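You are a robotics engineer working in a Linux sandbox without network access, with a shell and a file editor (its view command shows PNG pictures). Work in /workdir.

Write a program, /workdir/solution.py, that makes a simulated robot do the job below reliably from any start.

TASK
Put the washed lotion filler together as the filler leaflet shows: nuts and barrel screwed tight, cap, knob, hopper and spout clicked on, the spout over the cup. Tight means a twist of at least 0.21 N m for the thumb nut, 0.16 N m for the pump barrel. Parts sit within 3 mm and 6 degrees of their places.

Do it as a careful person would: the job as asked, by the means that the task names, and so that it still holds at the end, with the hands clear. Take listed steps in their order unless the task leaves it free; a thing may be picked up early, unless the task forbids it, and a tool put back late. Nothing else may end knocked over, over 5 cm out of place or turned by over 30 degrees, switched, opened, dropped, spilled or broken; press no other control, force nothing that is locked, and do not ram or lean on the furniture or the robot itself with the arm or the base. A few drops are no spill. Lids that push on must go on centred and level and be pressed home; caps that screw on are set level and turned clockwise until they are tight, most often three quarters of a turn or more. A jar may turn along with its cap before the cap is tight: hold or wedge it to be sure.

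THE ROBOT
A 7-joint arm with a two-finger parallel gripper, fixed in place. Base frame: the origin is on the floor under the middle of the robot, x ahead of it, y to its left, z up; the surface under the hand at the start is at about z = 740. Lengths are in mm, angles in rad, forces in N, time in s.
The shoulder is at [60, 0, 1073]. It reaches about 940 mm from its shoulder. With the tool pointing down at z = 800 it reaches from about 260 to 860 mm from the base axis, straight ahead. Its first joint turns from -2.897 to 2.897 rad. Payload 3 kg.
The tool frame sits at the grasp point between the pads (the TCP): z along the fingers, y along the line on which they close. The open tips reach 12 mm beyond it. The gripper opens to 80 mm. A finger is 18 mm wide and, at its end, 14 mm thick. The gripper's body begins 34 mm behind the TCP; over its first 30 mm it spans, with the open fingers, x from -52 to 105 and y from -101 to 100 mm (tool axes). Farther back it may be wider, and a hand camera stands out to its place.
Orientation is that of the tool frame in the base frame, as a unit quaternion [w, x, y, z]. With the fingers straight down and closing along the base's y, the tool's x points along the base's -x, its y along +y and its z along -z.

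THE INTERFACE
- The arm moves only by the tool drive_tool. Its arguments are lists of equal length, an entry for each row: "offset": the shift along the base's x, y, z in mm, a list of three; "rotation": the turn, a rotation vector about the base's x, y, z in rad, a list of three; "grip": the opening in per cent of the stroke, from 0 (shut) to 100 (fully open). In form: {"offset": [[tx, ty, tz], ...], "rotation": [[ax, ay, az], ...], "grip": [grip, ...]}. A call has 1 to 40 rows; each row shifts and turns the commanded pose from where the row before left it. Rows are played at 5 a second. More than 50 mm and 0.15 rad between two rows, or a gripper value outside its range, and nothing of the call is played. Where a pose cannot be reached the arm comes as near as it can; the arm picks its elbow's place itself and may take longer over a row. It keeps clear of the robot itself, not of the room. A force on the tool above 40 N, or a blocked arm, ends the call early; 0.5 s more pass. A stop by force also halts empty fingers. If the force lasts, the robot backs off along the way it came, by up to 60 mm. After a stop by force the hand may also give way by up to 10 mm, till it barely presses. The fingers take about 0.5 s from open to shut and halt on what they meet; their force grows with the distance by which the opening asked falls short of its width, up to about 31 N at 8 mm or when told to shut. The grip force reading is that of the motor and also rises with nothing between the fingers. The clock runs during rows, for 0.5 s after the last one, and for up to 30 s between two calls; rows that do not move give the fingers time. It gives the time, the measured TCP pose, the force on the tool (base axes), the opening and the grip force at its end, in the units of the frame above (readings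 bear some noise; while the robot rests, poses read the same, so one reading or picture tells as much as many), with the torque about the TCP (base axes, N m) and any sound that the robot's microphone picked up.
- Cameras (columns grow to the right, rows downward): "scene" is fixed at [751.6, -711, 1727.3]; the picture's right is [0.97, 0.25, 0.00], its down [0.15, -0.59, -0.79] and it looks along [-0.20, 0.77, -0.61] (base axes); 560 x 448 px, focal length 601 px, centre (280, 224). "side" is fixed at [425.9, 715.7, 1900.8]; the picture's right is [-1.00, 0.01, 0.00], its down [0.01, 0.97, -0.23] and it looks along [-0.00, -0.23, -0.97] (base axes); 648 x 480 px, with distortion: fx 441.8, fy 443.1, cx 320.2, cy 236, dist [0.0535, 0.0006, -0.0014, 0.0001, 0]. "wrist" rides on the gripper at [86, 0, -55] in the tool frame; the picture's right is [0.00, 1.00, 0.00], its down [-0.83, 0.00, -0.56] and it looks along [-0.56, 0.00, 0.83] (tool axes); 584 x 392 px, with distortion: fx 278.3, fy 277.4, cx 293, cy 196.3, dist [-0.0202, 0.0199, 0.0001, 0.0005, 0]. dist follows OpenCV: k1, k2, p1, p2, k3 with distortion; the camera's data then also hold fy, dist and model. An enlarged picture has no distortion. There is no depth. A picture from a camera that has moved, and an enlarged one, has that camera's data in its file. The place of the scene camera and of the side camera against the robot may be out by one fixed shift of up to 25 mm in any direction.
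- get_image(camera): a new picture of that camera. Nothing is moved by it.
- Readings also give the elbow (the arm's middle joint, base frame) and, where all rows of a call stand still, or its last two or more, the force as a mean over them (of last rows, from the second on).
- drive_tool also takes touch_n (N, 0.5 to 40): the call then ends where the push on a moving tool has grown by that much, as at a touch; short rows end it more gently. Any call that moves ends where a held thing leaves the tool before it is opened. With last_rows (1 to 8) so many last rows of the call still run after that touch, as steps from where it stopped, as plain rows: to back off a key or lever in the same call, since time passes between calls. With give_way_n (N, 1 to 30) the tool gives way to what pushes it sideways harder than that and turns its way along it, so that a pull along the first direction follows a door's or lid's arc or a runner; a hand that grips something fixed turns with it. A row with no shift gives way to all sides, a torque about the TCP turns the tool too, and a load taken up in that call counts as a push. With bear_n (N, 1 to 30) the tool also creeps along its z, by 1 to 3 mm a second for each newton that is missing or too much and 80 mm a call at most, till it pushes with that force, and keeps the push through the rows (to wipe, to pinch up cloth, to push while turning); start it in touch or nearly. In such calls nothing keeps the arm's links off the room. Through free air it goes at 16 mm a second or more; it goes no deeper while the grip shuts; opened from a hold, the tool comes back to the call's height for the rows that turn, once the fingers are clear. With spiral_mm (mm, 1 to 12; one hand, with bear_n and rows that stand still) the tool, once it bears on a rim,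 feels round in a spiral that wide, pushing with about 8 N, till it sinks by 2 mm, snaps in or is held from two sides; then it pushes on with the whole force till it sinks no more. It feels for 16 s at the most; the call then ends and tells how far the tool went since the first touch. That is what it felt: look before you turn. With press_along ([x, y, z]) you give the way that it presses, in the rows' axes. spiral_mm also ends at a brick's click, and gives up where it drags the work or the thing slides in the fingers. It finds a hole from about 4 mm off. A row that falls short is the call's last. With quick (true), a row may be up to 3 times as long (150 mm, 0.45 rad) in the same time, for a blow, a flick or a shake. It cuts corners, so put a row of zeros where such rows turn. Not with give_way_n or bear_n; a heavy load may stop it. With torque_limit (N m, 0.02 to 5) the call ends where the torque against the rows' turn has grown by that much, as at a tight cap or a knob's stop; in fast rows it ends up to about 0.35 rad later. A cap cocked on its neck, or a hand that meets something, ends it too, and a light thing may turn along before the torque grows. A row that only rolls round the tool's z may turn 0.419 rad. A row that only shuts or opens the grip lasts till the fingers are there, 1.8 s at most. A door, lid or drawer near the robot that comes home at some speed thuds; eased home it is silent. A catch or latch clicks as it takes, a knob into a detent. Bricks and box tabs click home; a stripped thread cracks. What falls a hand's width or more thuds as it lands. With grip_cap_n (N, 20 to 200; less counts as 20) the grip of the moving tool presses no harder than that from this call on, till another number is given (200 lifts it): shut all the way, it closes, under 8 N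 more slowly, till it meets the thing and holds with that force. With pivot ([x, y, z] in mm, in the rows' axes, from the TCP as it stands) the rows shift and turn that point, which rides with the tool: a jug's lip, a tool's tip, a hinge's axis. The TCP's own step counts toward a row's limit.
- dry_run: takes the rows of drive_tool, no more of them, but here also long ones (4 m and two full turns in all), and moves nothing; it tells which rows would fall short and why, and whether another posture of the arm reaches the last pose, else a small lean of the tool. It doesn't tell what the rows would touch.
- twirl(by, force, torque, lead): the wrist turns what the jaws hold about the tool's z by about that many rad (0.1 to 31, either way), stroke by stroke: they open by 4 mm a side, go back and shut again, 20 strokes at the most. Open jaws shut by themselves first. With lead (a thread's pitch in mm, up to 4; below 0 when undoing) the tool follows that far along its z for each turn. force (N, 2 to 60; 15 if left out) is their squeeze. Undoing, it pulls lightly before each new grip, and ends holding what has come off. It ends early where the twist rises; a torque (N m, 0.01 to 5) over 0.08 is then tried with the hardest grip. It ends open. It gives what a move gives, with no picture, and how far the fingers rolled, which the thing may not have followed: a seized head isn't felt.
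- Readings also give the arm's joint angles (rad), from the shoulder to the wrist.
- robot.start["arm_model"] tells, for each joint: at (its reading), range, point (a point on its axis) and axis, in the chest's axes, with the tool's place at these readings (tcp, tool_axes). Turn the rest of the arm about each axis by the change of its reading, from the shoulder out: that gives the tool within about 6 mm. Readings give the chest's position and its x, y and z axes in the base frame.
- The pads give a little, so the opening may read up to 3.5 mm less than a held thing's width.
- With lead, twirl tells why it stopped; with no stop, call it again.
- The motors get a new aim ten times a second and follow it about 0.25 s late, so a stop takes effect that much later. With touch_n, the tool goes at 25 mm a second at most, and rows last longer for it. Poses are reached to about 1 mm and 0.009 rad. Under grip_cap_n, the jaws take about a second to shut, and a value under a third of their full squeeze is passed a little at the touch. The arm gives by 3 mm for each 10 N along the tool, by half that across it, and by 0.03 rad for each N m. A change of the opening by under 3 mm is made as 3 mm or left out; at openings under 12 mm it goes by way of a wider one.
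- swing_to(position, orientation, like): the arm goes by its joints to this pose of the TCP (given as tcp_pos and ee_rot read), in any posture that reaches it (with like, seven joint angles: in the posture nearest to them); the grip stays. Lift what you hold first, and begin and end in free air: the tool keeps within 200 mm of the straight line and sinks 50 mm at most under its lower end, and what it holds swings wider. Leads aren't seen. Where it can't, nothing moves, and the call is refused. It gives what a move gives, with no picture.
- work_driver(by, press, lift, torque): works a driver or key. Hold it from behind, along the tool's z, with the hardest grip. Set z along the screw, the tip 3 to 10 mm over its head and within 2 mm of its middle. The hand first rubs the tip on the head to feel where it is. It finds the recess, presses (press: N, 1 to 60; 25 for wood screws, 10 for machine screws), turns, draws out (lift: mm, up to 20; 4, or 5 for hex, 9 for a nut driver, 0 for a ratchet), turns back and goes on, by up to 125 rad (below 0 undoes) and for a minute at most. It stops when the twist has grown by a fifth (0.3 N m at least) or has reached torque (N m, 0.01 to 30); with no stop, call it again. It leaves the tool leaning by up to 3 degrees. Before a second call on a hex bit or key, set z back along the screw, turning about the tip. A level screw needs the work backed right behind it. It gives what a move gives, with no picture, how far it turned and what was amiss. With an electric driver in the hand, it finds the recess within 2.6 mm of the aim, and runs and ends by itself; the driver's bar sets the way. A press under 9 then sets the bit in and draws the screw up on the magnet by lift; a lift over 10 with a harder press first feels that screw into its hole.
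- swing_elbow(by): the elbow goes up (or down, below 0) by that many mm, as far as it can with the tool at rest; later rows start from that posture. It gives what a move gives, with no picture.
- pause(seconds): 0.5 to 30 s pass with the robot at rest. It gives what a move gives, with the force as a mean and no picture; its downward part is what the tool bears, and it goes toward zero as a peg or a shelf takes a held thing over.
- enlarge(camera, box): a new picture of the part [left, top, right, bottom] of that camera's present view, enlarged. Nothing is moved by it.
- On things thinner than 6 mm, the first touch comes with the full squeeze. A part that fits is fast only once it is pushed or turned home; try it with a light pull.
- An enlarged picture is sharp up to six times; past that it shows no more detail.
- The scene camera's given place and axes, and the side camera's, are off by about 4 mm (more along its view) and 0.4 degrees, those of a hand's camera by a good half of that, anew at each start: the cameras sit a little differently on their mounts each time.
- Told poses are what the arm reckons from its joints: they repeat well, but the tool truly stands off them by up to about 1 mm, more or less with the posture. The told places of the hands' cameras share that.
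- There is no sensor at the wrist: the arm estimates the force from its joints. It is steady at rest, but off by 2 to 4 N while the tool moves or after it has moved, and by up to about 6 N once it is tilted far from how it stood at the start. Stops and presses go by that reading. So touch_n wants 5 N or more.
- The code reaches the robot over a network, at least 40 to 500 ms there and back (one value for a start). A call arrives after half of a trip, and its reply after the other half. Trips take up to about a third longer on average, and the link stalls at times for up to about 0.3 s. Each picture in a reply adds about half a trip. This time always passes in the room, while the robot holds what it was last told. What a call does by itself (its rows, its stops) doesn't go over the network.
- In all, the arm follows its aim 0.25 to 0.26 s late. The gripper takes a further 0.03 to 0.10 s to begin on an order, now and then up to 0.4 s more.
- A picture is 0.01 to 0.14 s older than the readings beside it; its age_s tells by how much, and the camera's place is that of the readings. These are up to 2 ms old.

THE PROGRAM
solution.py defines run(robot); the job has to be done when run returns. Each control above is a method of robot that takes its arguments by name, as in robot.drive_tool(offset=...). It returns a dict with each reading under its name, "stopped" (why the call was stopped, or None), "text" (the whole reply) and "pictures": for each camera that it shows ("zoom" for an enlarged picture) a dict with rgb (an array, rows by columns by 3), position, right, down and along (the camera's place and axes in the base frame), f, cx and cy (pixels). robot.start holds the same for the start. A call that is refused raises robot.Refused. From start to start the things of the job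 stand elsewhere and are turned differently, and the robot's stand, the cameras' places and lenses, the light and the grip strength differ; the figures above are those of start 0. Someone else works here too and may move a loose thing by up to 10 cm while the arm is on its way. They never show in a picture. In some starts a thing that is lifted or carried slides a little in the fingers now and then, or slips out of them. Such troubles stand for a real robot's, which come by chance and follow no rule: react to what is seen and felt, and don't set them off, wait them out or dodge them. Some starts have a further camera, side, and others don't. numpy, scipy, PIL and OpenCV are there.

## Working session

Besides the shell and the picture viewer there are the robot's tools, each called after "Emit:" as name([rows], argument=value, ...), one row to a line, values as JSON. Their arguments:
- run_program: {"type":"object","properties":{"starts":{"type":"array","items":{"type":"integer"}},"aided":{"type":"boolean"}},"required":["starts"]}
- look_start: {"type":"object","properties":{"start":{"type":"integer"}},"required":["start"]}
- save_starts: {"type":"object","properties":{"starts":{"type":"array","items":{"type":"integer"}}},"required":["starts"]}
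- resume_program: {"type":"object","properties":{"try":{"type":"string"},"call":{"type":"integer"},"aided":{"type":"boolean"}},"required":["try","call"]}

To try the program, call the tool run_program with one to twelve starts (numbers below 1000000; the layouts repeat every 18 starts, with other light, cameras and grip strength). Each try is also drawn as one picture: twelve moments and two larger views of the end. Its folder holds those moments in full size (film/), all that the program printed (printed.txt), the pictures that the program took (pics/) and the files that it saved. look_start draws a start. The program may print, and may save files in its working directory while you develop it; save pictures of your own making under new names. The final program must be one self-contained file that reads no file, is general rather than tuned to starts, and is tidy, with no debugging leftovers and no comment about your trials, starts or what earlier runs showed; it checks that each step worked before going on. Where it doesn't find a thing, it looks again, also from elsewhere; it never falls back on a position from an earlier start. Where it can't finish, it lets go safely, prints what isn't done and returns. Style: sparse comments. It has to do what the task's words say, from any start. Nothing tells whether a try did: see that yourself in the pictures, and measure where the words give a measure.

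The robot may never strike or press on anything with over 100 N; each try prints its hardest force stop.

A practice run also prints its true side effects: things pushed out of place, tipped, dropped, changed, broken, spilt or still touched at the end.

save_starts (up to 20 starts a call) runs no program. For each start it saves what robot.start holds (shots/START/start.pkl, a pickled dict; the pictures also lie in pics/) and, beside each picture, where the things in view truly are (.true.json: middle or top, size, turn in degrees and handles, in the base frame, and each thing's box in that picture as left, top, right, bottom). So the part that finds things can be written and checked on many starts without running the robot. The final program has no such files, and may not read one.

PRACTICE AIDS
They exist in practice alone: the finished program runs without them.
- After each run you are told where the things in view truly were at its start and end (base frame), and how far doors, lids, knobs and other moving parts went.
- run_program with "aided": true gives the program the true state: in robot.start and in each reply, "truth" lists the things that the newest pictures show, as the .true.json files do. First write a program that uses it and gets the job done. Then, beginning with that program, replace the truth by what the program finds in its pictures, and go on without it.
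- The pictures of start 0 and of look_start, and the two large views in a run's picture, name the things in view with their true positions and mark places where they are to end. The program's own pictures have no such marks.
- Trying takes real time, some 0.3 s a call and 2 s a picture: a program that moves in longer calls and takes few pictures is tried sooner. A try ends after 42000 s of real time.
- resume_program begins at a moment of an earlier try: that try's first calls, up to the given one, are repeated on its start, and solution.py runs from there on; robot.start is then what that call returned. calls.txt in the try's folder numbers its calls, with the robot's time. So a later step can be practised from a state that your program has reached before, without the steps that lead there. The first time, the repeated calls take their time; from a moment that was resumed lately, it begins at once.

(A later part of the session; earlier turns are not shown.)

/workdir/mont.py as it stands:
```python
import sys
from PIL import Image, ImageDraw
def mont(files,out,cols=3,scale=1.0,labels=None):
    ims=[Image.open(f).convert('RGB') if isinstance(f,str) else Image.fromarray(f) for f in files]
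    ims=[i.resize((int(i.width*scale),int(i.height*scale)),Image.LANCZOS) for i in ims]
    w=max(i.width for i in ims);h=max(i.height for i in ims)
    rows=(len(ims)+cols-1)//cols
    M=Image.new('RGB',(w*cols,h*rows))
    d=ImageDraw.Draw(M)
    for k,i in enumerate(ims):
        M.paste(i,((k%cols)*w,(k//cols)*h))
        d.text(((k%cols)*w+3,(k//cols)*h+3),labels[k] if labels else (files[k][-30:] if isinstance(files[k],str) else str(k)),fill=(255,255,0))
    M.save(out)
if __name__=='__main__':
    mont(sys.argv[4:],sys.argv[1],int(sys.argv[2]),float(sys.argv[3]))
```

View /tmp/b.png

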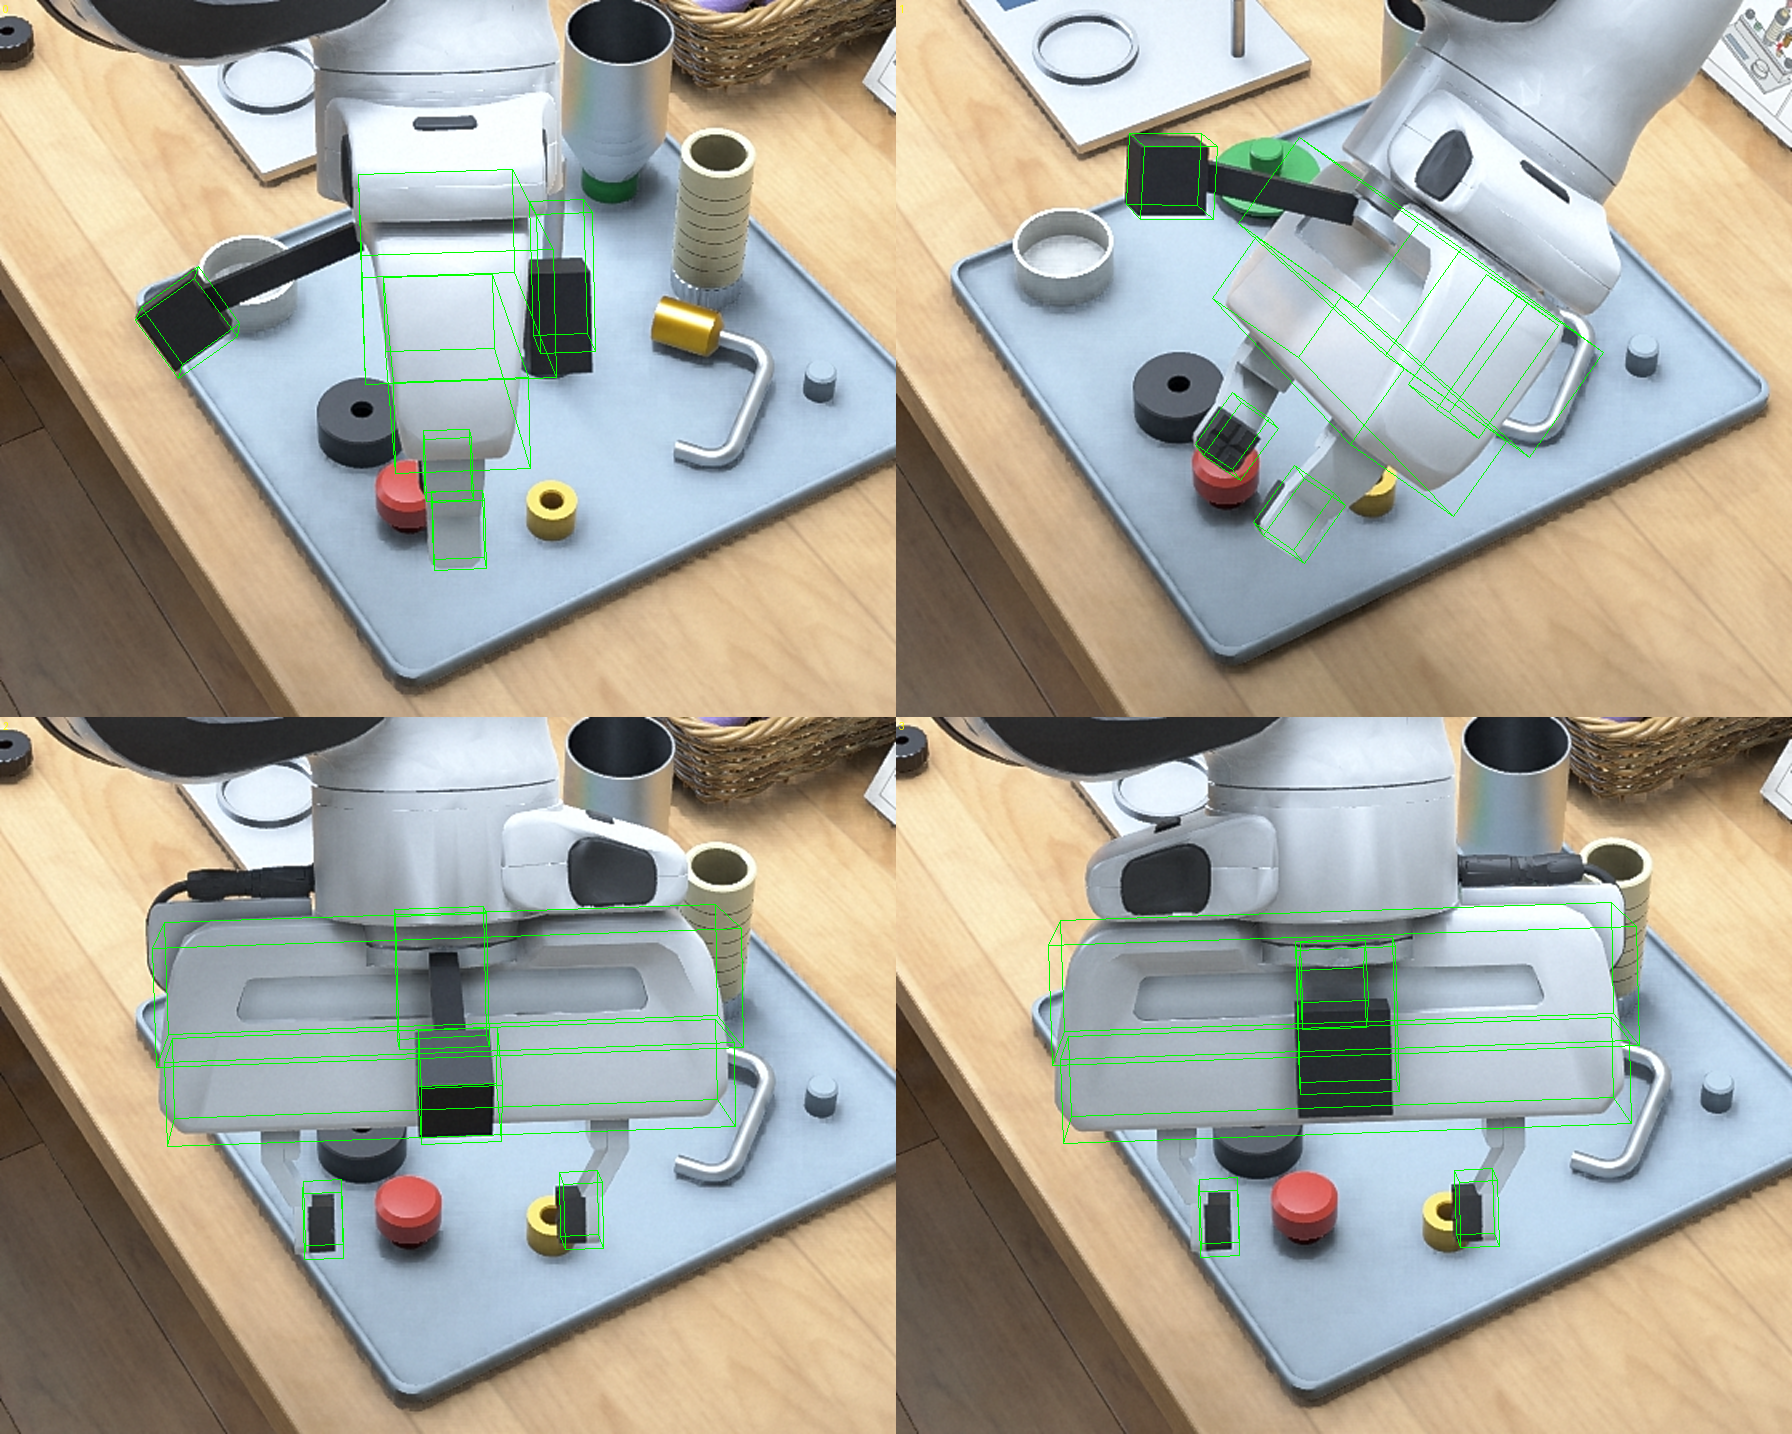

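```bash
cd /workdir; python3 - <<'E'
import pickle,numpy as np
from scipy.spatial.transform import Rotation as Rot
np.set_printoptions(precision=3,suppress=True,linewidth=200)
for s in range(18):
    d=pickle.load(open(f'shots/{s}/start.pkl','rb'))
    w=d['pictures']['wrist'];m=d['arm_model']
    R=np.array(m['tool_axes']).T; q=d['ee_rot']; R2=Rot.from_quat([q[1],q[2],q[3],q[0]]).as_matrix()
    C=np.array([w['right'],w['down'],w['along']]).T
    print(s,R.T@(w['position']-np.array(d['tcp_pos'])),(R.T@C).T.ravel(),Rot.from_matrix(R.T@R2).as_rotvec()*1000,w['f'],w['cx'],w['cy'],np.array(m['tcp'])+d['chest position']-np.array(d['tcp_pos']))
print(m)
E
python3 mont.py /tmp/a.png 4 0.8 shots/{1,2,3,5,6,7,9,11,12,13,15,17}/pics/000_wrist.png
```

```text
0 [ 86.694   0.226 -54.809] [-0.     1.    -0.    -0.826 -0.001 -0.563 -0.563 -0.     0.826] [ 0.9  0.1 -1. ] 278.3 293.0 196.3 [-0.1  0.   0. ]
1 [ 85.024   0.359 -54.219] [-0.002  1.    -0.001 -0.827 -0.002 -0.562 -0.562 -0.     0.827] [-0.6 -0.6 -0.2] 278.3 293.0 196.3 [ 0.1  0.1 -0.2]
2 [ 85.816  -0.64  -54.574] [-0.001  1.    -0.001 -0.828 -0.001 -0.561 -0.561  0.     0.828] [-0.1 -0.3 -0.4] 278.3 293.0 196.3 [-0.1 -0.1  0.1]
3 [ 86.316  -0.14  -54.383] [ 0.002  1.     0.002 -0.828  0.002 -0.561 -0.561 -0.     0.828] [-0.1  -0.25 -0.4 ] 278.3 293.0 196.3 [-0.2  0.  -0.1]
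4 [ 84.978   0.117 -54.334] [-0.     1.     0.    -0.828 -0.    -0.561 -0.561 -0.001  0.828] [0.  0.4 0.2] 278.3 293.0 196.3 [0.  0.1 0.1]
5 [ 85.015  -0.425 -54.469] [ 0.001  1.    -0.    -0.827  0.001 -0.562 -0.562  0.001  0.827] [0.1 0.1 0. ] 278.3 293.0 196.3 [-0.1 -0.3 -0.1]
6 [ 85.098   0.399 -54.647] [ 0.     1.     0.001 -0.826  0.001 -0.564 -0.564 -0.001  0.826] [-0.8    0.2    0.499] 278.3 293.0 196.3 [ 0.2 -0.1  0. ]
7 [ 86.322   0.177 -54.565] [ 0.001  1.    -0.001 -0.827  0.    -0.562 -0.562  0.002  0.827] [-0.1 -0.4 -0.2] 278.3 293.0 196.3 [-0.3 -0.1  0.1]
8 [ 84.945  -0.087 -54.685] [ 0.001  1.    -0.    -0.827  0.001 -0.562 -0.562  0.     0.827] [ 0.4 -1.  -0.1] 278.3 293.0 196.3 [0.1 0.1 0.1]
9 [ 85.894   1.138 -54.309] [ 0.001  1.     0.    -0.827  0.001 -0.563 -0.563  0.     0.827] [-0.1  0.1  0.5] 278.3 293.0 196.3 [0.1 0.2 0. ]
10 [ 85.273  -0.26  -54.543] [-0.001  1.     0.001 -0.827 -0.    -0.562 -0.562 -0.001  0.827] [-0.2  0.5  0.6] 278.3 293.0 196.3 [-0.2 -0.2 -0.3]
11 [ 85.238   0.281 -54.341] [ 0.001  1.     0.001 -0.828  0.002 -0.561 -0.561 -0.     0.828] [ 0.201 -0.7    0.101] 278.3 293.0 196.3 [-0.1 -0.1 -0.1]
12 [ 86.044   0.708 -54.332] [-0.002  1.    -0.    -0.826 -0.001 -0.564 -0.564 -0.001  0.826] [-0.9 -0.8 -0.5] 278.3 293.0 196.3 [ 0.1  0.1 -0.1]
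13 [ 84.749  -0.544 -54.623] [-0.001  1.     0.001 -0.827 -0.    -0.562 -0.562 -0.001  0.827] [-0.8 -0.9 -0. ] 278.3 293.0 196.3 [0.1 0.1 0.2]
14 [ 85.938  -0.17  -54.64 ] [ 0.     1.    -0.    -0.827 -0.    -0.563 -0.563  0.     0.827] [ 0.7 -0.7 -0.1] 278.3 293.0 196.3 [ 0.  -0.2 -0.1]
15 [ 86.1    -0.838 -54.6  ] [-0.     1.     0.001 -0.826  0.001 -0.563 -0.563 -0.001  0.826] [ 0.1  0.  -0.5] 278.3 293.0 196.3 [ 0.  -0.4 -0.2]
16 [ 85.116   0.137 -54.174] [ 0.     1.     0.    -0.827  0.001 -0.562 -0.562  0.     0.827] [-0.1 -0.3  0.5] 278.3 293.0 196.3 [ 0.1 -0.1 -0.3]
17 [ 85.195   0.357 -54.408] [ 0.001  1.     0.001 -0.827  0.001 -0.562 -0.562 -0.001  0.827] [-0.8  0.1 -0.1] 278.3 293.0 196.3 [-0.3 -0.1  0.1]
{'at': [1.38213, -0.05219, 0.16057, 2.10399, 0.00925, 1.08786, 1.53816], 'range': [[-2.86234, 2.86234], [-1.72788, 1.72788], [-2.86234, 2.86234], [0.10472, 3.03687], [-2.86234, 2.86234], [-0.57596, 3.12414], [-3.64774, 2.07694]], 'point': [[60.0, 0.0, 0.0], [60.0, 0.0, 0.0], [56.9, -16.2, 315.6], [59.2, 66.2, 319.8], [70.8, 444.5, 215.0], [70.8, 444.5, 215.0], [73.7, 532.6, 108.1]], 'axis': [[0.0, 0.0, 1.0], [-0.9822, 0.1876, 0.0], [-0.0098, -0.0512, 0.9986], [-0.9996, 0.0284, -0.0083], [0.029, 0.8857, -0.4634], [-0.9995, 0.0327, -0.0001], [0.0001, 0.0012, -1.0]], 'slides': [False, False, False, False, False, False, False], 'tcp': [73.7, 532.7, 8.1], 'tool_axes': [[-1.0, 0.0001, -0.0001], [0.0001, 1.0, 0.0012], [0.0001, 0.0012, -1.0]]}
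```

View /tmp/a.png

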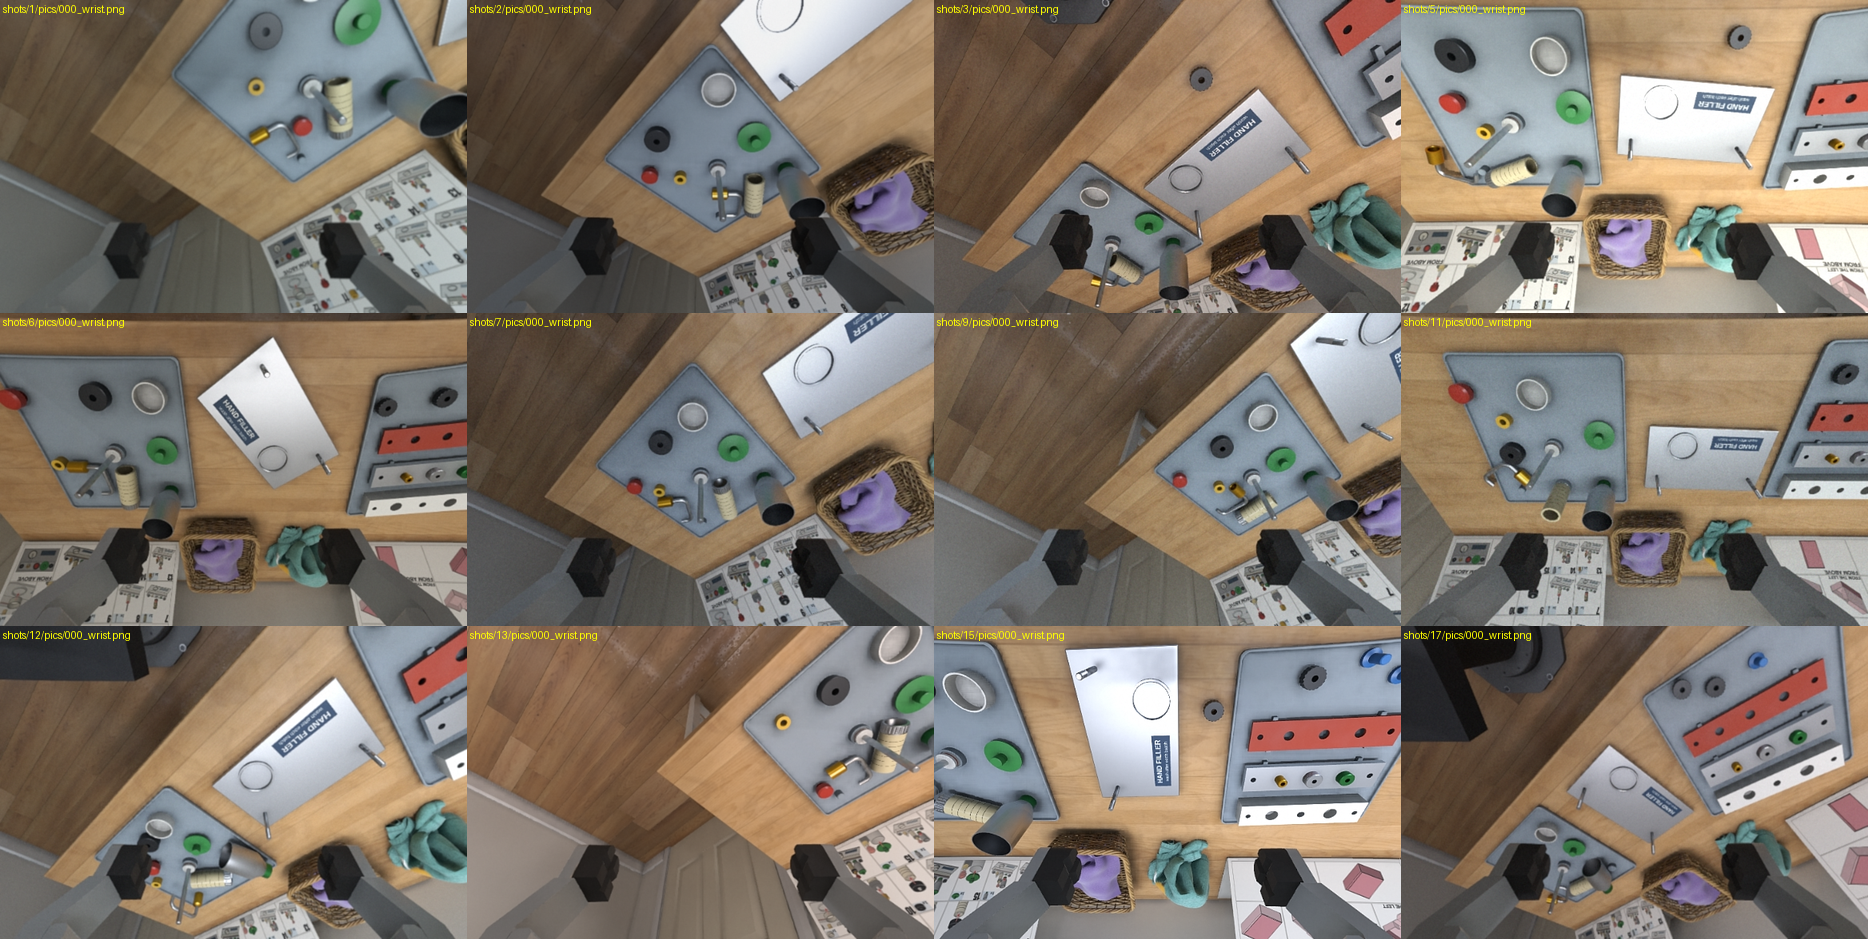

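```bash
mkdir -p /workdir/src; cd /workdir; cat > src/00_head.py <<'E'
"""Assemble the hand lotion filler in the order of its leaflet.

Every part is found by fitting its known shape to pictures of the wrist camera, gripped where
a model of the hand and arm has room, measured again in the fingers, and set down by feel.
"""
import itertools

import cv2
import numpy as np
from scipy.spatial.transform import Rotation

TABLE = 740.0
TRAY = TABLE + 5.0
EX, EY, EZ = np.eye(3)


class Failed(Exception):
    """A step did not work out."""


# ---------------------------------------------------------------- geometry

def unit(v):
    v = np.asarray(v, float)
    return v / np.maximum(np.linalg.norm(v, axis=-1, keepdims=True), 1e-12)


def rot(v):
    return Rotation.from_rotvec(np.asarray(v, float)).as_matrix()


def rotvec(R):
    return Rotation.from_matrix(R).as_rotvec()


def pose(p=(0, 0, 0), R=np.eye(3)):
    T = np.eye(4)
    T[:3, :3], T[:3, 3] = R, p
    return T


def inv(T):
    return pose(-T[:3, :3].T @ T[:3, 3], T[:3, :3].T)


def apply(T, points):
    return np.asarray(points, float) @ T[:3, :3].T + T[:3, 3]


def shifted(T, d):
    return pose(T[:3, 3] + d, T[:3, :3])


def turned(T, w, about=None):
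    """T turned by the rotation vector w about a point (its own origin by default)."""
    c = T[:3, 3] if about is None else np.asarray(about, float)
    R = rot(w)
    return pose(c + R @ (T[:3, 3] - c), R @ T[:3, :3])


def heading(angle):
    return np.array([np.cos(angle), np.sin(angle), 0.0])


def bearing(v):
    return float(np.arctan2(v[1], v[0]))


def wrap(angle):
    return (angle + np.pi) % (2 * np.pi) - np.pi


def angle_between(a, b):
    return float(np.arctan2(np.linalg.norm(np.cross(a, b)), np.dot(a, b)))


def swing(a, b):
    """The shortest rotation vector that takes direction a to direction b."""
    return unit(np.cross(a, b)) * angle_between(a, b)


def across(axis):
    u = unit(np.cross(axis, EX if abs(axis[0]) < 0.9 else EY))
    return u, np.cross(axis, u)


def fingers_down(yaw, lean=0.0):
    """Tool axes with the camera looking towards yaw; lean > 0 swings the fingertips that way."""
    return rot(EZ * yaw) @ rot(-EY * lean) @ np.diag([-1.0, 1.0, -1.0])

E
cat > dev/collect.py <<'E'
import pickle,json
from scipy.spatial.transform import Rotation as Rot
def q2R(q): return Rot.from_quat([q[1],q[2],q[3],q[0]]).as_matrix()
def run(robot):
    S=dict(last=robot.start,g=100); LOG=[]
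    def cur(): return pose(S['last']['tcp_pos'],q2R(S['last']['ee_rot']))
    def go(T,g=None):
        if g is not None: S['g']=g
        C=cur(); d=T[:3,3]-C[:3,3]; w=rotvec(T[:3,:3]@C[:3,:3].T)
        n=max(2,int(np.ceil(np.linalg.norm(d)/45)),int(np.ceil(np.linalg.norm(w)/0.14)))
        S['last']=robot.drive_tool(offset=[list(d/n)]*n+[[0,0,0]]*2,rotation=[list(w/n)]*n+[[0,0,0]]*2,grip=[S['g']]*(n+2))
    def shot(tag,box):
        z=robot.enlarge(camera='wrist',box=[int(b) for b in box])['pictures']['zoom']
        LOG.append(dict(tag=tag,pic=z,tool=cur(),opening=S['last']['opening'],q=S['last']['joint angles']))
    def aim(tag,P,half):
        C=cur()@pose([85.5,0,-54.5],np.array([[0,1,0],[-.827,0,-.562],[-.562,0,.827]]).T)
        v=apply(inv(C),P); u=v[:2]/v[2]*278+[293,196]; h=max(33,half*278/v[2])
        shot(tag,[max(0,u[0]-h*1.49),max(0,u[1]-h),min(584,u[0]+h*1.49),min(392,u[1]+h)])
    truth=list(robot.start['truth'])
    go(shifted(cur(),[0,0,1060-cur()[2,3]]))
    for az in (-28,-4,20,44,68,92):
        a=np.radians(az); go(pose(heading(a)*530+[0,0,1060],fingers_down(a,-0.35))); shot('survey',[40,0,544,338])
    names={}
    for t in truth: names.setdefault(t['name'],[]).append(t)
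    items=[(n,np.array(t['centre'],float),max(t['size'])) for n in names for t in names[n]]
    pis=names['piston'][0]; yw=np.radians(pis['yaw'])
    items.append(('hopper',np.array(pis['centre'])+heading(yw)*-95+heading(yw+np.pi/2)*98-[0,0,20],140))
    items.sort(key=lambda i:-bearing(i[1]))
    flip=1
    for n,P,size in items:
        a=bearing(P); tall=np.linalg.norm(P[:2]-pis['centre'][:2])<260
        z=915 if tall else 860
        if size>200: z=930
        for dy in ((-1.2,0,1.2) if n!='filler base' else (-1.9,-1.0,0,1.0,1.9))[::flip]:
            R=fingers_down(a+dy); d=(z+54.5-P[2])/0.827
            cam=P-R@np.array([-.562,0,.827])*d
            T=pose(cam-R@np.array([85.5,0,-54.5]),R)
            if cur()[2,3]<z-5: go(shifted(cur(),[0,0,z-cur()[2,3]]))
            go(shifted(T,[0,0,max(0,cur()[2,3]-z)])) if cur()[2,3]>z+5 else None
            go(T); aim(n,P,size*0.55+6)
            if n=='filler base' and dy==0:
                for g in (100,50,0):
                    go(cur(),g); shot('fingers',[120,200,466,392] if g==100 else [200,240,386,365] if g else [235,265,351,343])
                go(cur(),100)
        flip=-flip
    pickle.dump(dict(log=LOG,truth=truth,start={k:v for k,v in robot.start.items()}),open('data.pkl','wb'))
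E
cat src/00_head.py dev/collect.py > solution.py
```

```text
(no output)
```

Emit:
run_program(starts=[0,5,12], aided=true)

```text
start 0: the program ran to its end; ended at 180 s after 131 calls; force stops 0; side effects: none; picture: runs/006_start0/film.png
truly, at the start (base frame, mm): filler base middle [361.0, 452.0, 777.0], turned -46.0 degrees; valve block middle [213.0, 739.0, 759.0], turned -45.0 degrees; check valve middle [-35.0, 633.0, 759.0], turned 179.0 degrees; check valve middle [46.0, 601.0, 759.0], turned 134.0 degrees; gasket middle [103.0, 629.0, 755.0], turned -45.0 degrees; port cover middle [158.0, 684.0, 766.0], turned -45.0 degrees; piston middle [576.0, 221.0, 812.0], turned -45.0 degrees; dose collar middle [602.0, 112.0, 753.0], turned -135.0 degrees; drip cup middle [415.0, 220.0, 756.0], turned -117.0 degrees; hopper lid middle [501.0, 309.0, 760.0], turned -5.0 degrees; thumb nut middle [74.0, 553.0, 753.0], turned -45.0 degrees; thumb nut middle [213.0, 385.0, 748.0], turned -146.0 degrees; pump barrel middle [647.0, 292.0, 792.0], turned -45.0 degrees; barrel cap middle [498.0, 143.0, 754.0], turned -45.0 degrees; plunger knob middle [534.0, 97.0, 758.0], turned 118.0 degrees; spout middle [657.0, 210.0, 754.0], turned 82.0 degrees
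truly, at the end (base frame, mm): filler base middle [361.0, 452.0, 777.0], turned -46.0 degrees; valve block middle [213.0, 739.0, 759.0], turned -45.0 degrees; check valve middle [-35.0, 633.0, 759.0], turned 179.0 degrees; check valve middle [46.0, 601.0, 759.0], turned 134.0 degrees; gasket middle [103.0, 629.0, 755.0], turned -45.0 degrees; port cover middle [158.0, 684.0, 766.0], turned -45.0 degrees; piston middle [576.0, 221.0, 812.0], turned -45.0 degrees; dose collar middle [602.0, 112.0, 753.0], turned -135.0 degrees; drip cup middle [415.0, 220.0, 756.0], turned -117.0 degrees; hopper lid middle [501.0, 309.0, 760.0], turned -5.0 degrees; thumb nut middle [74.0, 553.0, 753.0], turned -45.0 degrees; thumb nut middle [213.0, 385.0, 748.0], turned -146.0 degrees; pump barrel middle [647.0, 292.0, 792.0], turned -45.0 degrees; barrel cap middle [498.0, 143.0, 754.0], turned -45.0 degrees; plunger knob middle [534.0, 97.0, 758.0], turned 118.0 degrees; spout middle [657.0, 210.0, 754.0], turned 82.0 degrees

start 5: the program ran to its end; ended at 177 s after 131 calls; force stops 0; side effects: none; picture: runs/006_start5/film.png
truly, at the start (base frame, mm): filler base middle [567.0, 162.0, 777.0], turned -95.0 degrees; valve block middle [669.0, 482.0, 759.0], turned -85.0 degrees; check valve middle [436.0, 553.0, 759.0], turned -100.0 degrees; check valve middle [437.0, 498.0, 759.0], turned -85.0 degrees; gasket middle [514.0, 470.0, 755.0], turned -85.0 degrees; port cover middle [591.0, 476.0, 766.0], turned -85.0 degrees; piston middle [563.0, -148.0, 812.0], turned -90.0 degrees; dose collar middle [579.0, -202.0, 753.0], turned 3.0 degrees; drip cup middle [453.0, -56.0, 756.0], turned -90.0 degrees; hopper lid middle [535.0, -36.0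, 760.0], turned -50.0 degrees; thumb nut middle [443.0, 430.0, 753.0], turned -85.0 degrees; thumb nut middle [430.0, 216.0, 748.0], turned 104.0 degrees; pump barrel middle [666.0, -177.0, 764.0], turned -160.0 degrees; barrel cap middle [453.0, -198.0, 754.0], turned 52.0 degrees; plunger knob middle [523.0, -230.0, 758.0], turned -1.0 degrees; spout middle [660.0, -294.0, 755.0], turned -107.0 degrees
truly, at the end (base frame, mm): filler base middle [567.0, 162.0, 777.0], turned -95.0 degrees; valve block middle [669.0, 482.0, 759.0], turned -85.0 degrees; check valve middle [436.0, 553.0, 759.0], turned -100.0 degrees; check valve middle [437.0, 498.0, 759.0], turned -85.0 degrees; gasket middle [514.0, 470.0, 755.0], turned -85.0 degrees; port cover middle [591.0, 476.0, 766.0], turned -85.0 degrees; piston middle [563.0, -148.0, 812.0], turned -90.0 degrees; dose collar middle [579.0, -202.0, 753.0], turned 3.0 degrees; drip cup middle [453.0, -56.0, 756.0], turned -90.0 degrees; hopper lid middle [535.0, -36.0, 760.0], turned -50.0 degrees; thumb nut middle [443.0, 430.0, 753.0], turned -85.0 degrees; thumb nut middle [430.0, 216.0, 748.0], turned 104.0 degrees; pump barrel middle [666.0, -177.0, 764.0], turned -160.0 degrees; barrel cap middle [453.0, -198.0, 754.0], turned 52.0 degrees; plunger knob middle [523.0, -230.0, 758.0], turned -1.0 degrees; spout middle [660.0, -294.0, 755.0], turned -107.0 degrees

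start 12: the program ran to its end; ended at 196 s after 131 calls; force stops 0; side effects: none; picture: runs/006_start12/film.png
truly, at the start (base frame, mm): filler base middle [297.0, 454.0, 777.0], turned -44.0 degrees; valve block middle [210.0, 777.0, 759.0], turned -48.0 degrees; check valve middle [-28.0, 699.0, 759.0], turned -48.0 degrees; check valve middle [-3.0, 646.0, 759.0], turned 122.0 degrees; gasket middle [93.0, 673.0, 755.0], turned -48.0 degrees; port cover middle [152.0, 725.0, 766.0], turned -48.0 degrees; piston middle [556.0, 251.0, 812.0], turned -45.0 degrees; dose collar middle [628.0, 161.0, 753.0], turned 176.0 degrees; drip cup middle [425.0, 208.0, 756.0], turned 46.0 degrees; hopper lid middle [486.0, 275.0, 760.0], turned 50.0 degrees; thumb nut middle [31.0, 596.0, 753.0], turned 112.0 degrees; thumb nut middle [86.0, 522.0, 754.0], turned -152.0 degrees; pump barrel middle [592.0, 301.0, 764.0], turned -173.0 degrees; barrel cap middle [479.0, 173.0, 754.0], turned -45.0 degrees; plunger knob middle [559.0, 168.0, 758.0], turned 172.0 degrees; spout middle [671.0, 234.0, 778.0], turned -45.0 degrees
truly, at the end (base frame, mm): filler base middle [297.0, 454.0, 777.0], turned -44.0 degrees; valve block middle [210.0, 777.0, 759.0], turned -48.0 degrees; check valve middle [-28.0, 699.0, 759.0], turned -48.0 degrees; check valve middle [-3.0, 646.0, 759.0], turned 122.0 degrees; gasket middle [93.0, 673.0, 755.0], turned -48.0 degrees; port cover middle [152.0, 725.0, 766.0], turned -48.0 degrees; piston middle [556.0, 251.0, 812.0], turned -45.0 degrees; dose collar middle [628.0, 161.0, 753.0], turned 176.0 degrees; drip cup middle [425.0, 208.0, 756.0], turned 46.0 degrees; hopper lid middle [486.0, 275.0, 760.0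], turned 50.0 degrees; thumb nut middle [31.0, 596.0, 753.0], turned 112.0 degrees; thumb nut middle [86.0, 522.0, 754.0], turned -152.0 degrees; pump barrel middle [592.0, 301.0, 764.0], turned -173.0 degrees; barrel cap middle [479.0, 173.0, 754.0], turned -45.0 degrees; plunger knob middle [559.0, 168.0, 758.0], turned 172.0 degrees; spout middle [671.0, 234.0, 778.0], turned -45.0 degrees
```

```bash
cd /workdir; cat > src/10_shape.py <<'E'
# ---------------------------------------------------------------- shapes

SIDES = 20


class Shape:
    """A part as convex solids (for hiding and clearance) and as edges (for fitting)."""

    def __init__(self):
        self.faces = np.zeros((0, SIDES + 2, 4))
        self.skin = np.zeros((0, 3))
        self.edges = np.zeros((0, 7))
        self.limbs = []

    def _solid(self, normals, through, skin):
        planes = np.c_[normals, -np.sum(normals * through, axis=1)]
        self.faces = np.concatenate([self.faces, np.resize(planes, (1, SIDES + 2, 4))])
        self.skin = np.concatenate([self.skin, skin])
        return self

    def line(self, a, b, weight=1.0, step=3.0):
        a, b = np.asarray(a, float), np.asarray(b, float)
        n = int(np.clip(np.linalg.norm(b - a) / step + 0.37, 3, 36))
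        t = (np.arange(n)[:, None] + 0.5) / n
        rows = np.c_[a + t * (b - a), np.tile(unit(b - a), (n, 1)), np.full(n, weight)]
        self.edges = np.concatenate([self.edges, rows])
        return self

    def ring(self, centre, r, axis=EZ, weight=1.0):
        u, v = across(axis)
        n = 20 if r < 6.7 else 32 if r < 13.3 else 48
        t = np.arange(n)[:, None] * 2 * np.pi / n
        rows = np.c_[centre + r * (np.cos(t) * u + np.sin(t) * v), np.cos(t) * v - np.sin(t) * u, np.full(n, weight)]
        self.edges = np.concatenate([self.edges, rows])
        return self

    def outline(self, corners, weight=1.0):
        for a, b in zip(corners, corners[1:] + corners[:1]):
            self.line(a, b, weight)
        return self

    def cone(self, a, b, ra, rb, weight=1.0):
        a, b = np.asarray(a, float), np.asarray(b, float)
        axis, length = unit(b - a), np.linalg.norm(b - a)
        u, v = across(axis)
        t = np.arange(SIDES)[:, None] * 2 * np.pi / SIDES
        out = np.cos(t) * u + np.sin(t) * v
        normals = np.vstack([unit(out * length + axis * (ra - rb)), -axis, axis])
        through = np.vstack([a + out * ra * np.cos(np.pi / SIDES), a, b])
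        skin = [a + s * (b - a) + out[::1 if ra + rb > 16 else 4] * (ra + s * (rb - ra))
                for s in np.linspace(0, 1, int(length / 7) + 2)]
        if weight and length > 2.2:
            self.limbs.append((a, b, ra, rb, weight))
        return self._solid(normals, through, np.vstack(skin + [a, b]))

    def box(self, low, high, T=np.eye(4), weight=0.0):
        low, high = np.asarray(low, float), np.asarray(high, float)
        axes = [np.linspace(a, b, int((b - a) / 8) + 2) for a, b in zip(low, high)]
        grid = np.stack(np.meshgrid(*axes, indexing="ij"), -1).reshape(-1, 3)
        grid = grid[np.any((grid == low) | (grid == high), axis=1)]
        if weight:
            corners = [(low[0], low[1]), (high[0], low[1]), (high[0], high[1]), (low[0], high[1])]
            self.outline([(x, y, high[2]) for x, y in corners], weight)
            self.outline([(x, y, low[2]) for x, y in corners], weight * 0.3)
            if high[2] - low[2] > 12:
                for x, y in corners:
                    self.line((x, y, low[2]), (x, y, high[2]), weight)
        normals = np.vstack([-np.eye(3), np.eye(3)]) @ T[:3, :3].T
        return self._solid(normals, apply(T, [low] * 3 + [high] * 3), apply(T, grid))

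    def lathe(self, profile, at=(0, 0), limbs=1.0):
        """A body of revolution from rows of (radius, height, weight of the ring there)."""
        for (r0, z0, _), (r1, z1, _) in zip(profile, profile[1:]):
            if z1 > z0:
                self.cone((*at, z0), (*at, z1), r0, r1, limbs)
        for r, z, weight in profile:
            if weight:
                self.ring(np.array([*at, z]), r, weight=weight)
        return self

    def contour(self, eye):
        """Edge points, tangents and weights, with the outlines of round sides seen from eye."""
        sides = Shape()
        for a, b, ra, rb, weight in self.limbs:
            axis, length = unit(b - a), np.linalg.norm(b - a)
            h = (eye - a) @ axis
            out = eye - a - h * axis
            c = (ra + (rb - ra) * h / length) / max(np.linalg.norm(out), 1e-6)
            if abs(c) < 0.98:
                out = unit(out)
                side = np.sqrt(1 - c * c) * np.cross(axis, out)
                for d in (c * out + side, c * out - side):
                    sides.line(a + ra * d, b + rb * d, weight, step=2.0)
        return np.concatenate([self.edges, sides.edges])

    def hides(self, points, eye, grow=-0.25):
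        """Which of the points cannot be seen from eye."""
        hidden = np.zeros(len(points), bool)
        for planes in self.faces:
            at = points @ planes[:, :3].T + planes[:, 3] - grow
            end = planes[:, :3] @ eye + planes[:, 3] - grow
            t = at / np.where(at == end, 1e-9, at - end)
            enter = np.where(at > 0, np.where(end > 0, 2.0, t), 0.0).max(axis=1)
            leave = np.where((at <= 0) & (end > 0), t, 1.0).min(axis=1)
            hidden |= enter < leave
        return hidden

    def distance(self, points):
        """A lower bound on each point's distance from the shape, below zero inside it."""
        flat = self.faces.reshape(-1, 4).astype(np.float32)
        d = flat[:, :3] @ np.asarray(points, np.float32).T + flat[:, 3:]
        return d.reshape(len(self.faces), SIDES + 2, -1).max(axis=1).min(axis=0)

E
cat > src/30_fit.py <<'E'
# ---------------------------------------------------------------- fitting shapes to pictures

class View:
    """One undistorted picture of the wrist camera, with the tool pose at which it was taken."""

    def __init__(self, picture, tool, mount, opening):
        self.rgb = np.ascontiguousarray(picture["rgb"])
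        self.f = float(picture["f"])
        self.centre = np.array([picture["cx"], picture["cy"]], float) - 0.5
        self.size = np.array(self.rgb.shape[1::-1])
        self.tool, self.mount, self.opening = tool, mount, opening
        smooth = cv2.GaussianBlur(self.rgb.astype(np.float32), (0, 0), 0.9)
        self.tone = 16 * np.sqrt(smooth + 8)

    @property
    def camera(self):
        return self.tool @ self.mount

    def project(self, points):
        v = apply(inv(self.camera), points)
        return self.centre + self.f * v[..., :2] / np.maximum(v[..., 2:], 1e-3)

    def scale(self, point):
        """Pixels per millimetre at a point."""
        return self.f / max(apply(inv(self.camera), point)[2], 20.0)

    def inside(self, pixels, margin=2):
        return np.all((pixels > margin) & (pixels < self.size - 1 - margin), axis=-1)

    def rays(self, pixels):
        pixels = np.asarray(pixels, float)
        v = np.concatenate([(pixels - self.centre) / self.f, np.ones(pixels.shape[:-1] + (1,))], -1)
        return v @ self.camera[:3, :3].T

    def on_plane(self, pixels, z):
        eye, d = self.camera[:3, 3], self.rays(pixels)
        return eye + d * (z - eye[2]) / np.minimum(d[..., 2:], -1e-3)

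    def hidden(self, points, others=(), fingers=True):
        eye = self.camera[:3, 3]
        hidden = ~self.inside(self.project(points))
        blockers = [(shape, T, 0.6) for shape, T in others]
        if fingers:
            blockers.append((finger_shape(round(self.opening)), self.tool, 0.8))
        for shape, T, grow in blockers:
            back = inv(T)
            hidden |= shape.hides(apply(back, points), apply(back, eye), grow)
        return hidden


def sample(image, pixels):
    """Bilinear samples of an image at an array of pixel places."""
    flat = np.ascontiguousarray(pixels, np.float32).reshape(-1, 2)
    n = len(flat)
    if not n:
        return np.zeros(pixels.shape[:-1] + image.shape[2:], image.dtype)
    grid = np.resize(flat, (n // 512 + 1, 512, 2))
    out = cv2.remap(image, grid, None, cv2.INTER_LINEAR, borderMode=cv2.BORDER_REPLICATE)
    return out.reshape((-1,) + image.shape[2:])[:n].reshape(pixels.shape[:-1] + image.shape[2:])


class Trace:
    """The visible edge points of a shape in one view, and the picture's edges next to them."""

    def __init__(self, view, shape, T, others=(), fingers=True):
        self.view = view
        eye = apply(inv(T), view.camera[:3, 3])
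        rows = shape.contour(eye)
        self.total = rows[~shape.hides(rows[:, :3], eye), 6].sum()
        self.index = np.flatnonzero(~shape.hides(rows[:, :3], eye)
                                    & ~view.hidden(apply(T, rows[:, :3]), others, fingers))
        rows = rows[self.index]
        self.points, self.weight = rows[:, :3], rows[:, 6]
        self.pixels = view.project(apply(T, self.points))
        self.along = unit(view.project(apply(T, self.points + 0.1 * rows[:, 3:6])) - self.pixels)
        self.normal = self.along[:, ::-1] * [1, -1]
        self.scale = view.scale(apply(T, shape.edges[:, :3].mean(axis=0)))

    def profile(self, reach):
        """Edge strength along each point's normal, at whole pixels from -reach to reach."""
        s = np.arange(-reach - 1, reach + 2)[None, :, None, None]
        t = np.array([-2.0, 0.0, 2.0])[None, None, :, None]
        places = self.pixels[:, None, None] + s * self.normal[:, None, None] + t * self.along[:, None, None]
        tone = sample(self.view.tone, places).mean(axis=2)
        return np.linalg.norm(tone[:, 2:] - tone[:, :-2], axis=-1) / 2

    def search(self, reach):
        """Keep the three best edges within reach (pixels) of each point."""
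        reach = int(np.ceil(reach)) + 1
        g = self.profile(reach)
        left, mid, right = g[:, :-2], g[:, 1:-1], g[:, 2:]
        peak = np.where((mid > left) & (mid >= right) & (mid > 1.5), mid, 0.0)
        place = np.arange(1 - reach, reach) + 0.5 * (left - right) / np.minimum(left - 2 * mid + right, -1e-6)
        best = np.argsort(-peak, axis=1)[:, :3]
        strength = np.take_along_axis(peak, best, 1)
        self.found = np.take_along_axis(place, best, 1)
        self.trust = strength / (strength + 4) * np.sqrt(strength / np.maximum(strength[:, :1], 1e-6))

    def offsets(self, T, points=None):
        moved = self.view.project(apply(T, self.points if points is None else points))
        return np.sum((moved - self.pixels) * self.normal, axis=1)

    def match(self, offsets, width):
        """Each point's miss to its likeliest edge, and the weight of that match."""
        miss = self.found - offsets[:, None]
        likely = self.trust / (1 + (miss / width) ** 2) ** 2
        k = np.argmax(likely, axis=1)[:, None]
        return np.take_along_axis(miss, k, 1)[:, 0], np.take_along_axis(likely, k, 1)[:, 0] * self.weight


def settle(traces, offsets_at, slack, start, width, rounds=4):
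    """Robust Gauss-Newton on parameters x, each held to zero as tightly as its slack says."""
    x, slack = np.array(start, float), np.asarray(slack, float)
    free = np.flatnonzero(slack > 0)
    here = offsets_at(x)
    steps = np.minimum(slack, 1.0) * 1e-3
    slopes = [offsets_at(x + steps[k] * np.eye(len(x))[k]) for k in free]
    J = [np.stack([(s[i] - here[i]) / steps[k] for k, s in zip(free, slopes)], 1) for i in range(len(traces))]
    dx = np.zeros(len(free))
    for _ in range(rounds):
        H, g = np.diag(1 / slack[free] ** 2), -(x[free] + dx) / slack[free] ** 2
        for trace, at, j in zip(traces, here, J):
            miss, weight = trace.match(at + j @ dx, max(width * trace.scale, 0.8))
            weight = weight * 0.25 / (1 + (0.12 * trace.scale) ** 2)
            H, g = H + (j.T * weight) @ j, g + j.T @ (weight * miss)
        dx = dx + np.linalg.solve(H, g)
    x[free] += dx
    return x


class Fit:
    def __init__(self, T, score, seen):
        self.T, self.score, self.seen = T, score, seen


def nudge(T, x, centre, axes=np.eye(3)):
    return shifted(turned(T, axes @ x[3:6], centre), axes @ x[:3])


def judge(shape, T, views, others=(), tolerance=0.45):
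    """The share of the shape's visible edges that the pictures bear out, and how much is visible."""
    hit = count = total = 0.0
    for view in views:
        trace = Trace(view, shape, T, others)
        total += trace.total
        if len(trace.points):
            width = max(tolerance * trace.scale, 1.1)
            trace.search(2 * width)
            near = np.exp(-0.5 * (trace.found / width) ** 2) * np.minimum(trace.trust / 0.55, 1.0)
            hit += near.max(axis=1) @ trace.weight
            count += trace.weight.sum()
    return Fit(T, hit / max(count, 12.0), count / max(total, 1e-6))


def fit_shape(shape, T, views, slack, others=(), reach=(3.0, 1.5, 0.8, 0.5), axes=np.eye(3), centre=None):
    """Refine the pose T; slack says how far it may shift (mm) and turn (rad) along axes."""
    centre = apply(T, shape.edges[:, :3].mean(axis=0)) if centre is None else centre
    x = np.zeros(6)
    for r in reach:
        traces = [Trace(view, shape, nudge(T, x, centre, axes), others) for view in views]
        traces = [t for t in traces if len(t.points) > 5]
        if not traces:
            break
        for t in traces:
            t.search(max(1.3 * r * t.scale, 2.5))
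        x = settle(traces, lambda x: [t.offsets(nudge(T, x, centre, axes)) for t in traces], slack, x, 0.6 * r)
    return judge(shape, nudge(T, x, centre, axes), views, others)

E
cat > src/20_parts.py <<'E'
def finger_shape(opening):
    s = Shape()
    for side in (1, -1):
        T = pose([0, side * opening / 2, 0], np.diag([side, side, 1.0]))
        s.box([-9, -0.3, -7], [9, 14, 12.3], T)
        s.box([-10.5, 6, -13], [10.5, 18, -5], T)
        s.box([-10.5, 9, -22], [10.5, 24, -13], T)
        s.box([-10.5, 0, -42], [10.5, 26.5, -22], T)
    return s

E
cat > dev/dv.py <<'E'
import sys,glob,pickle,json,os
sys.path.insert(0,'/workdir')
from mont import mont
for f in sorted(glob.glob('/workdir/src/*.py')): exec(compile(open(f).read(),f,'exec'))
np.set_printoptions(precision=2,suppress=True,linewidth=200)
def campose(p): return pose(p['position'],Rotation.from_matrix(np.array([p['right'],p['down'],p['along']]).T).as_matrix())
def load(run):
    d=pickle.load(open(f'/workdir/runs/{run}/data.pkl','rb')); s=d['start']
    told=inv(pose(s['tcp_pos'],Rotation.from_matrix(np.array(s['arm_model']['tool_axes']).T).as_matrix()))@campose(s['pictures']['wrist'])
    mount=told.copy(); V=[]
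    for l in d['log']:
        v=View(l['pic'],campose(l['pic'])@inv(told),mount,l['opening']); v.tag=l['tag']; v.q=l['q']; V.append(v)
    return d,V,mount
def tpose(t):
    T=pose(t['centre'],rot(EZ*np.radians(t['yaw']))); T[2,3]=t['foot_top_z'][0]; return T
def draw(view,items,k=1.0,others=(),crop=True,fingers=True):
    im=cv2.resize(view.rgb,None,fx=k,fy=k,interpolation=cv2.INTER_CUBIC); P=[]
    for shape,T in items:
        t=Trace(view,shape,T,others,fingers)
        for p in (t.pixels+0.5)*k-0.5: cv2.circle(im,(int(p[0]*16),int(p[1]*16)),14,(255,0,255),-1,cv2.LINE_AA,4); P.append(p)
    if crop and P:
        P=np.array(P); lo=np.maximum(P.min(0)-25,0).astype(int); hi=(P.max(0)+25).astype(int); im=im[lo[1]:hi[1],lo[0]:hi[0]]
    return np.ascontiguousarray(im)
E
cat > /tmp/t.py <<'E'
exec(open('/workdir/dev/dv.py').read())
d,V,m=load('006_start5')
ims=[];lab=[]
for n in ('check valve','thumb nut','plunger knob','dose collar','drip cup','hopper lid','barrel cap','piston','hopper','pump barrel','spout'):
    vs=[v for v in V if v.tag==n]; ims.append(vs[0].rgb); lab.append(n)
d,V,m=load('006_start12')
for n in ('hopper','pump barrel','spout'):
    vs=[v for v in V if v.tag==n]; ims+= [vs[0].rgb,vs[2].rgb][:2 if n!='pump barrel' else 1]; lab+=[n]*(2 if n!='pump barrel' else 1)
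mont(ims,'/tmp/a.png',4,0.8,lab)
E
python3 /tmp/t.py
```

```text
(no output)
```

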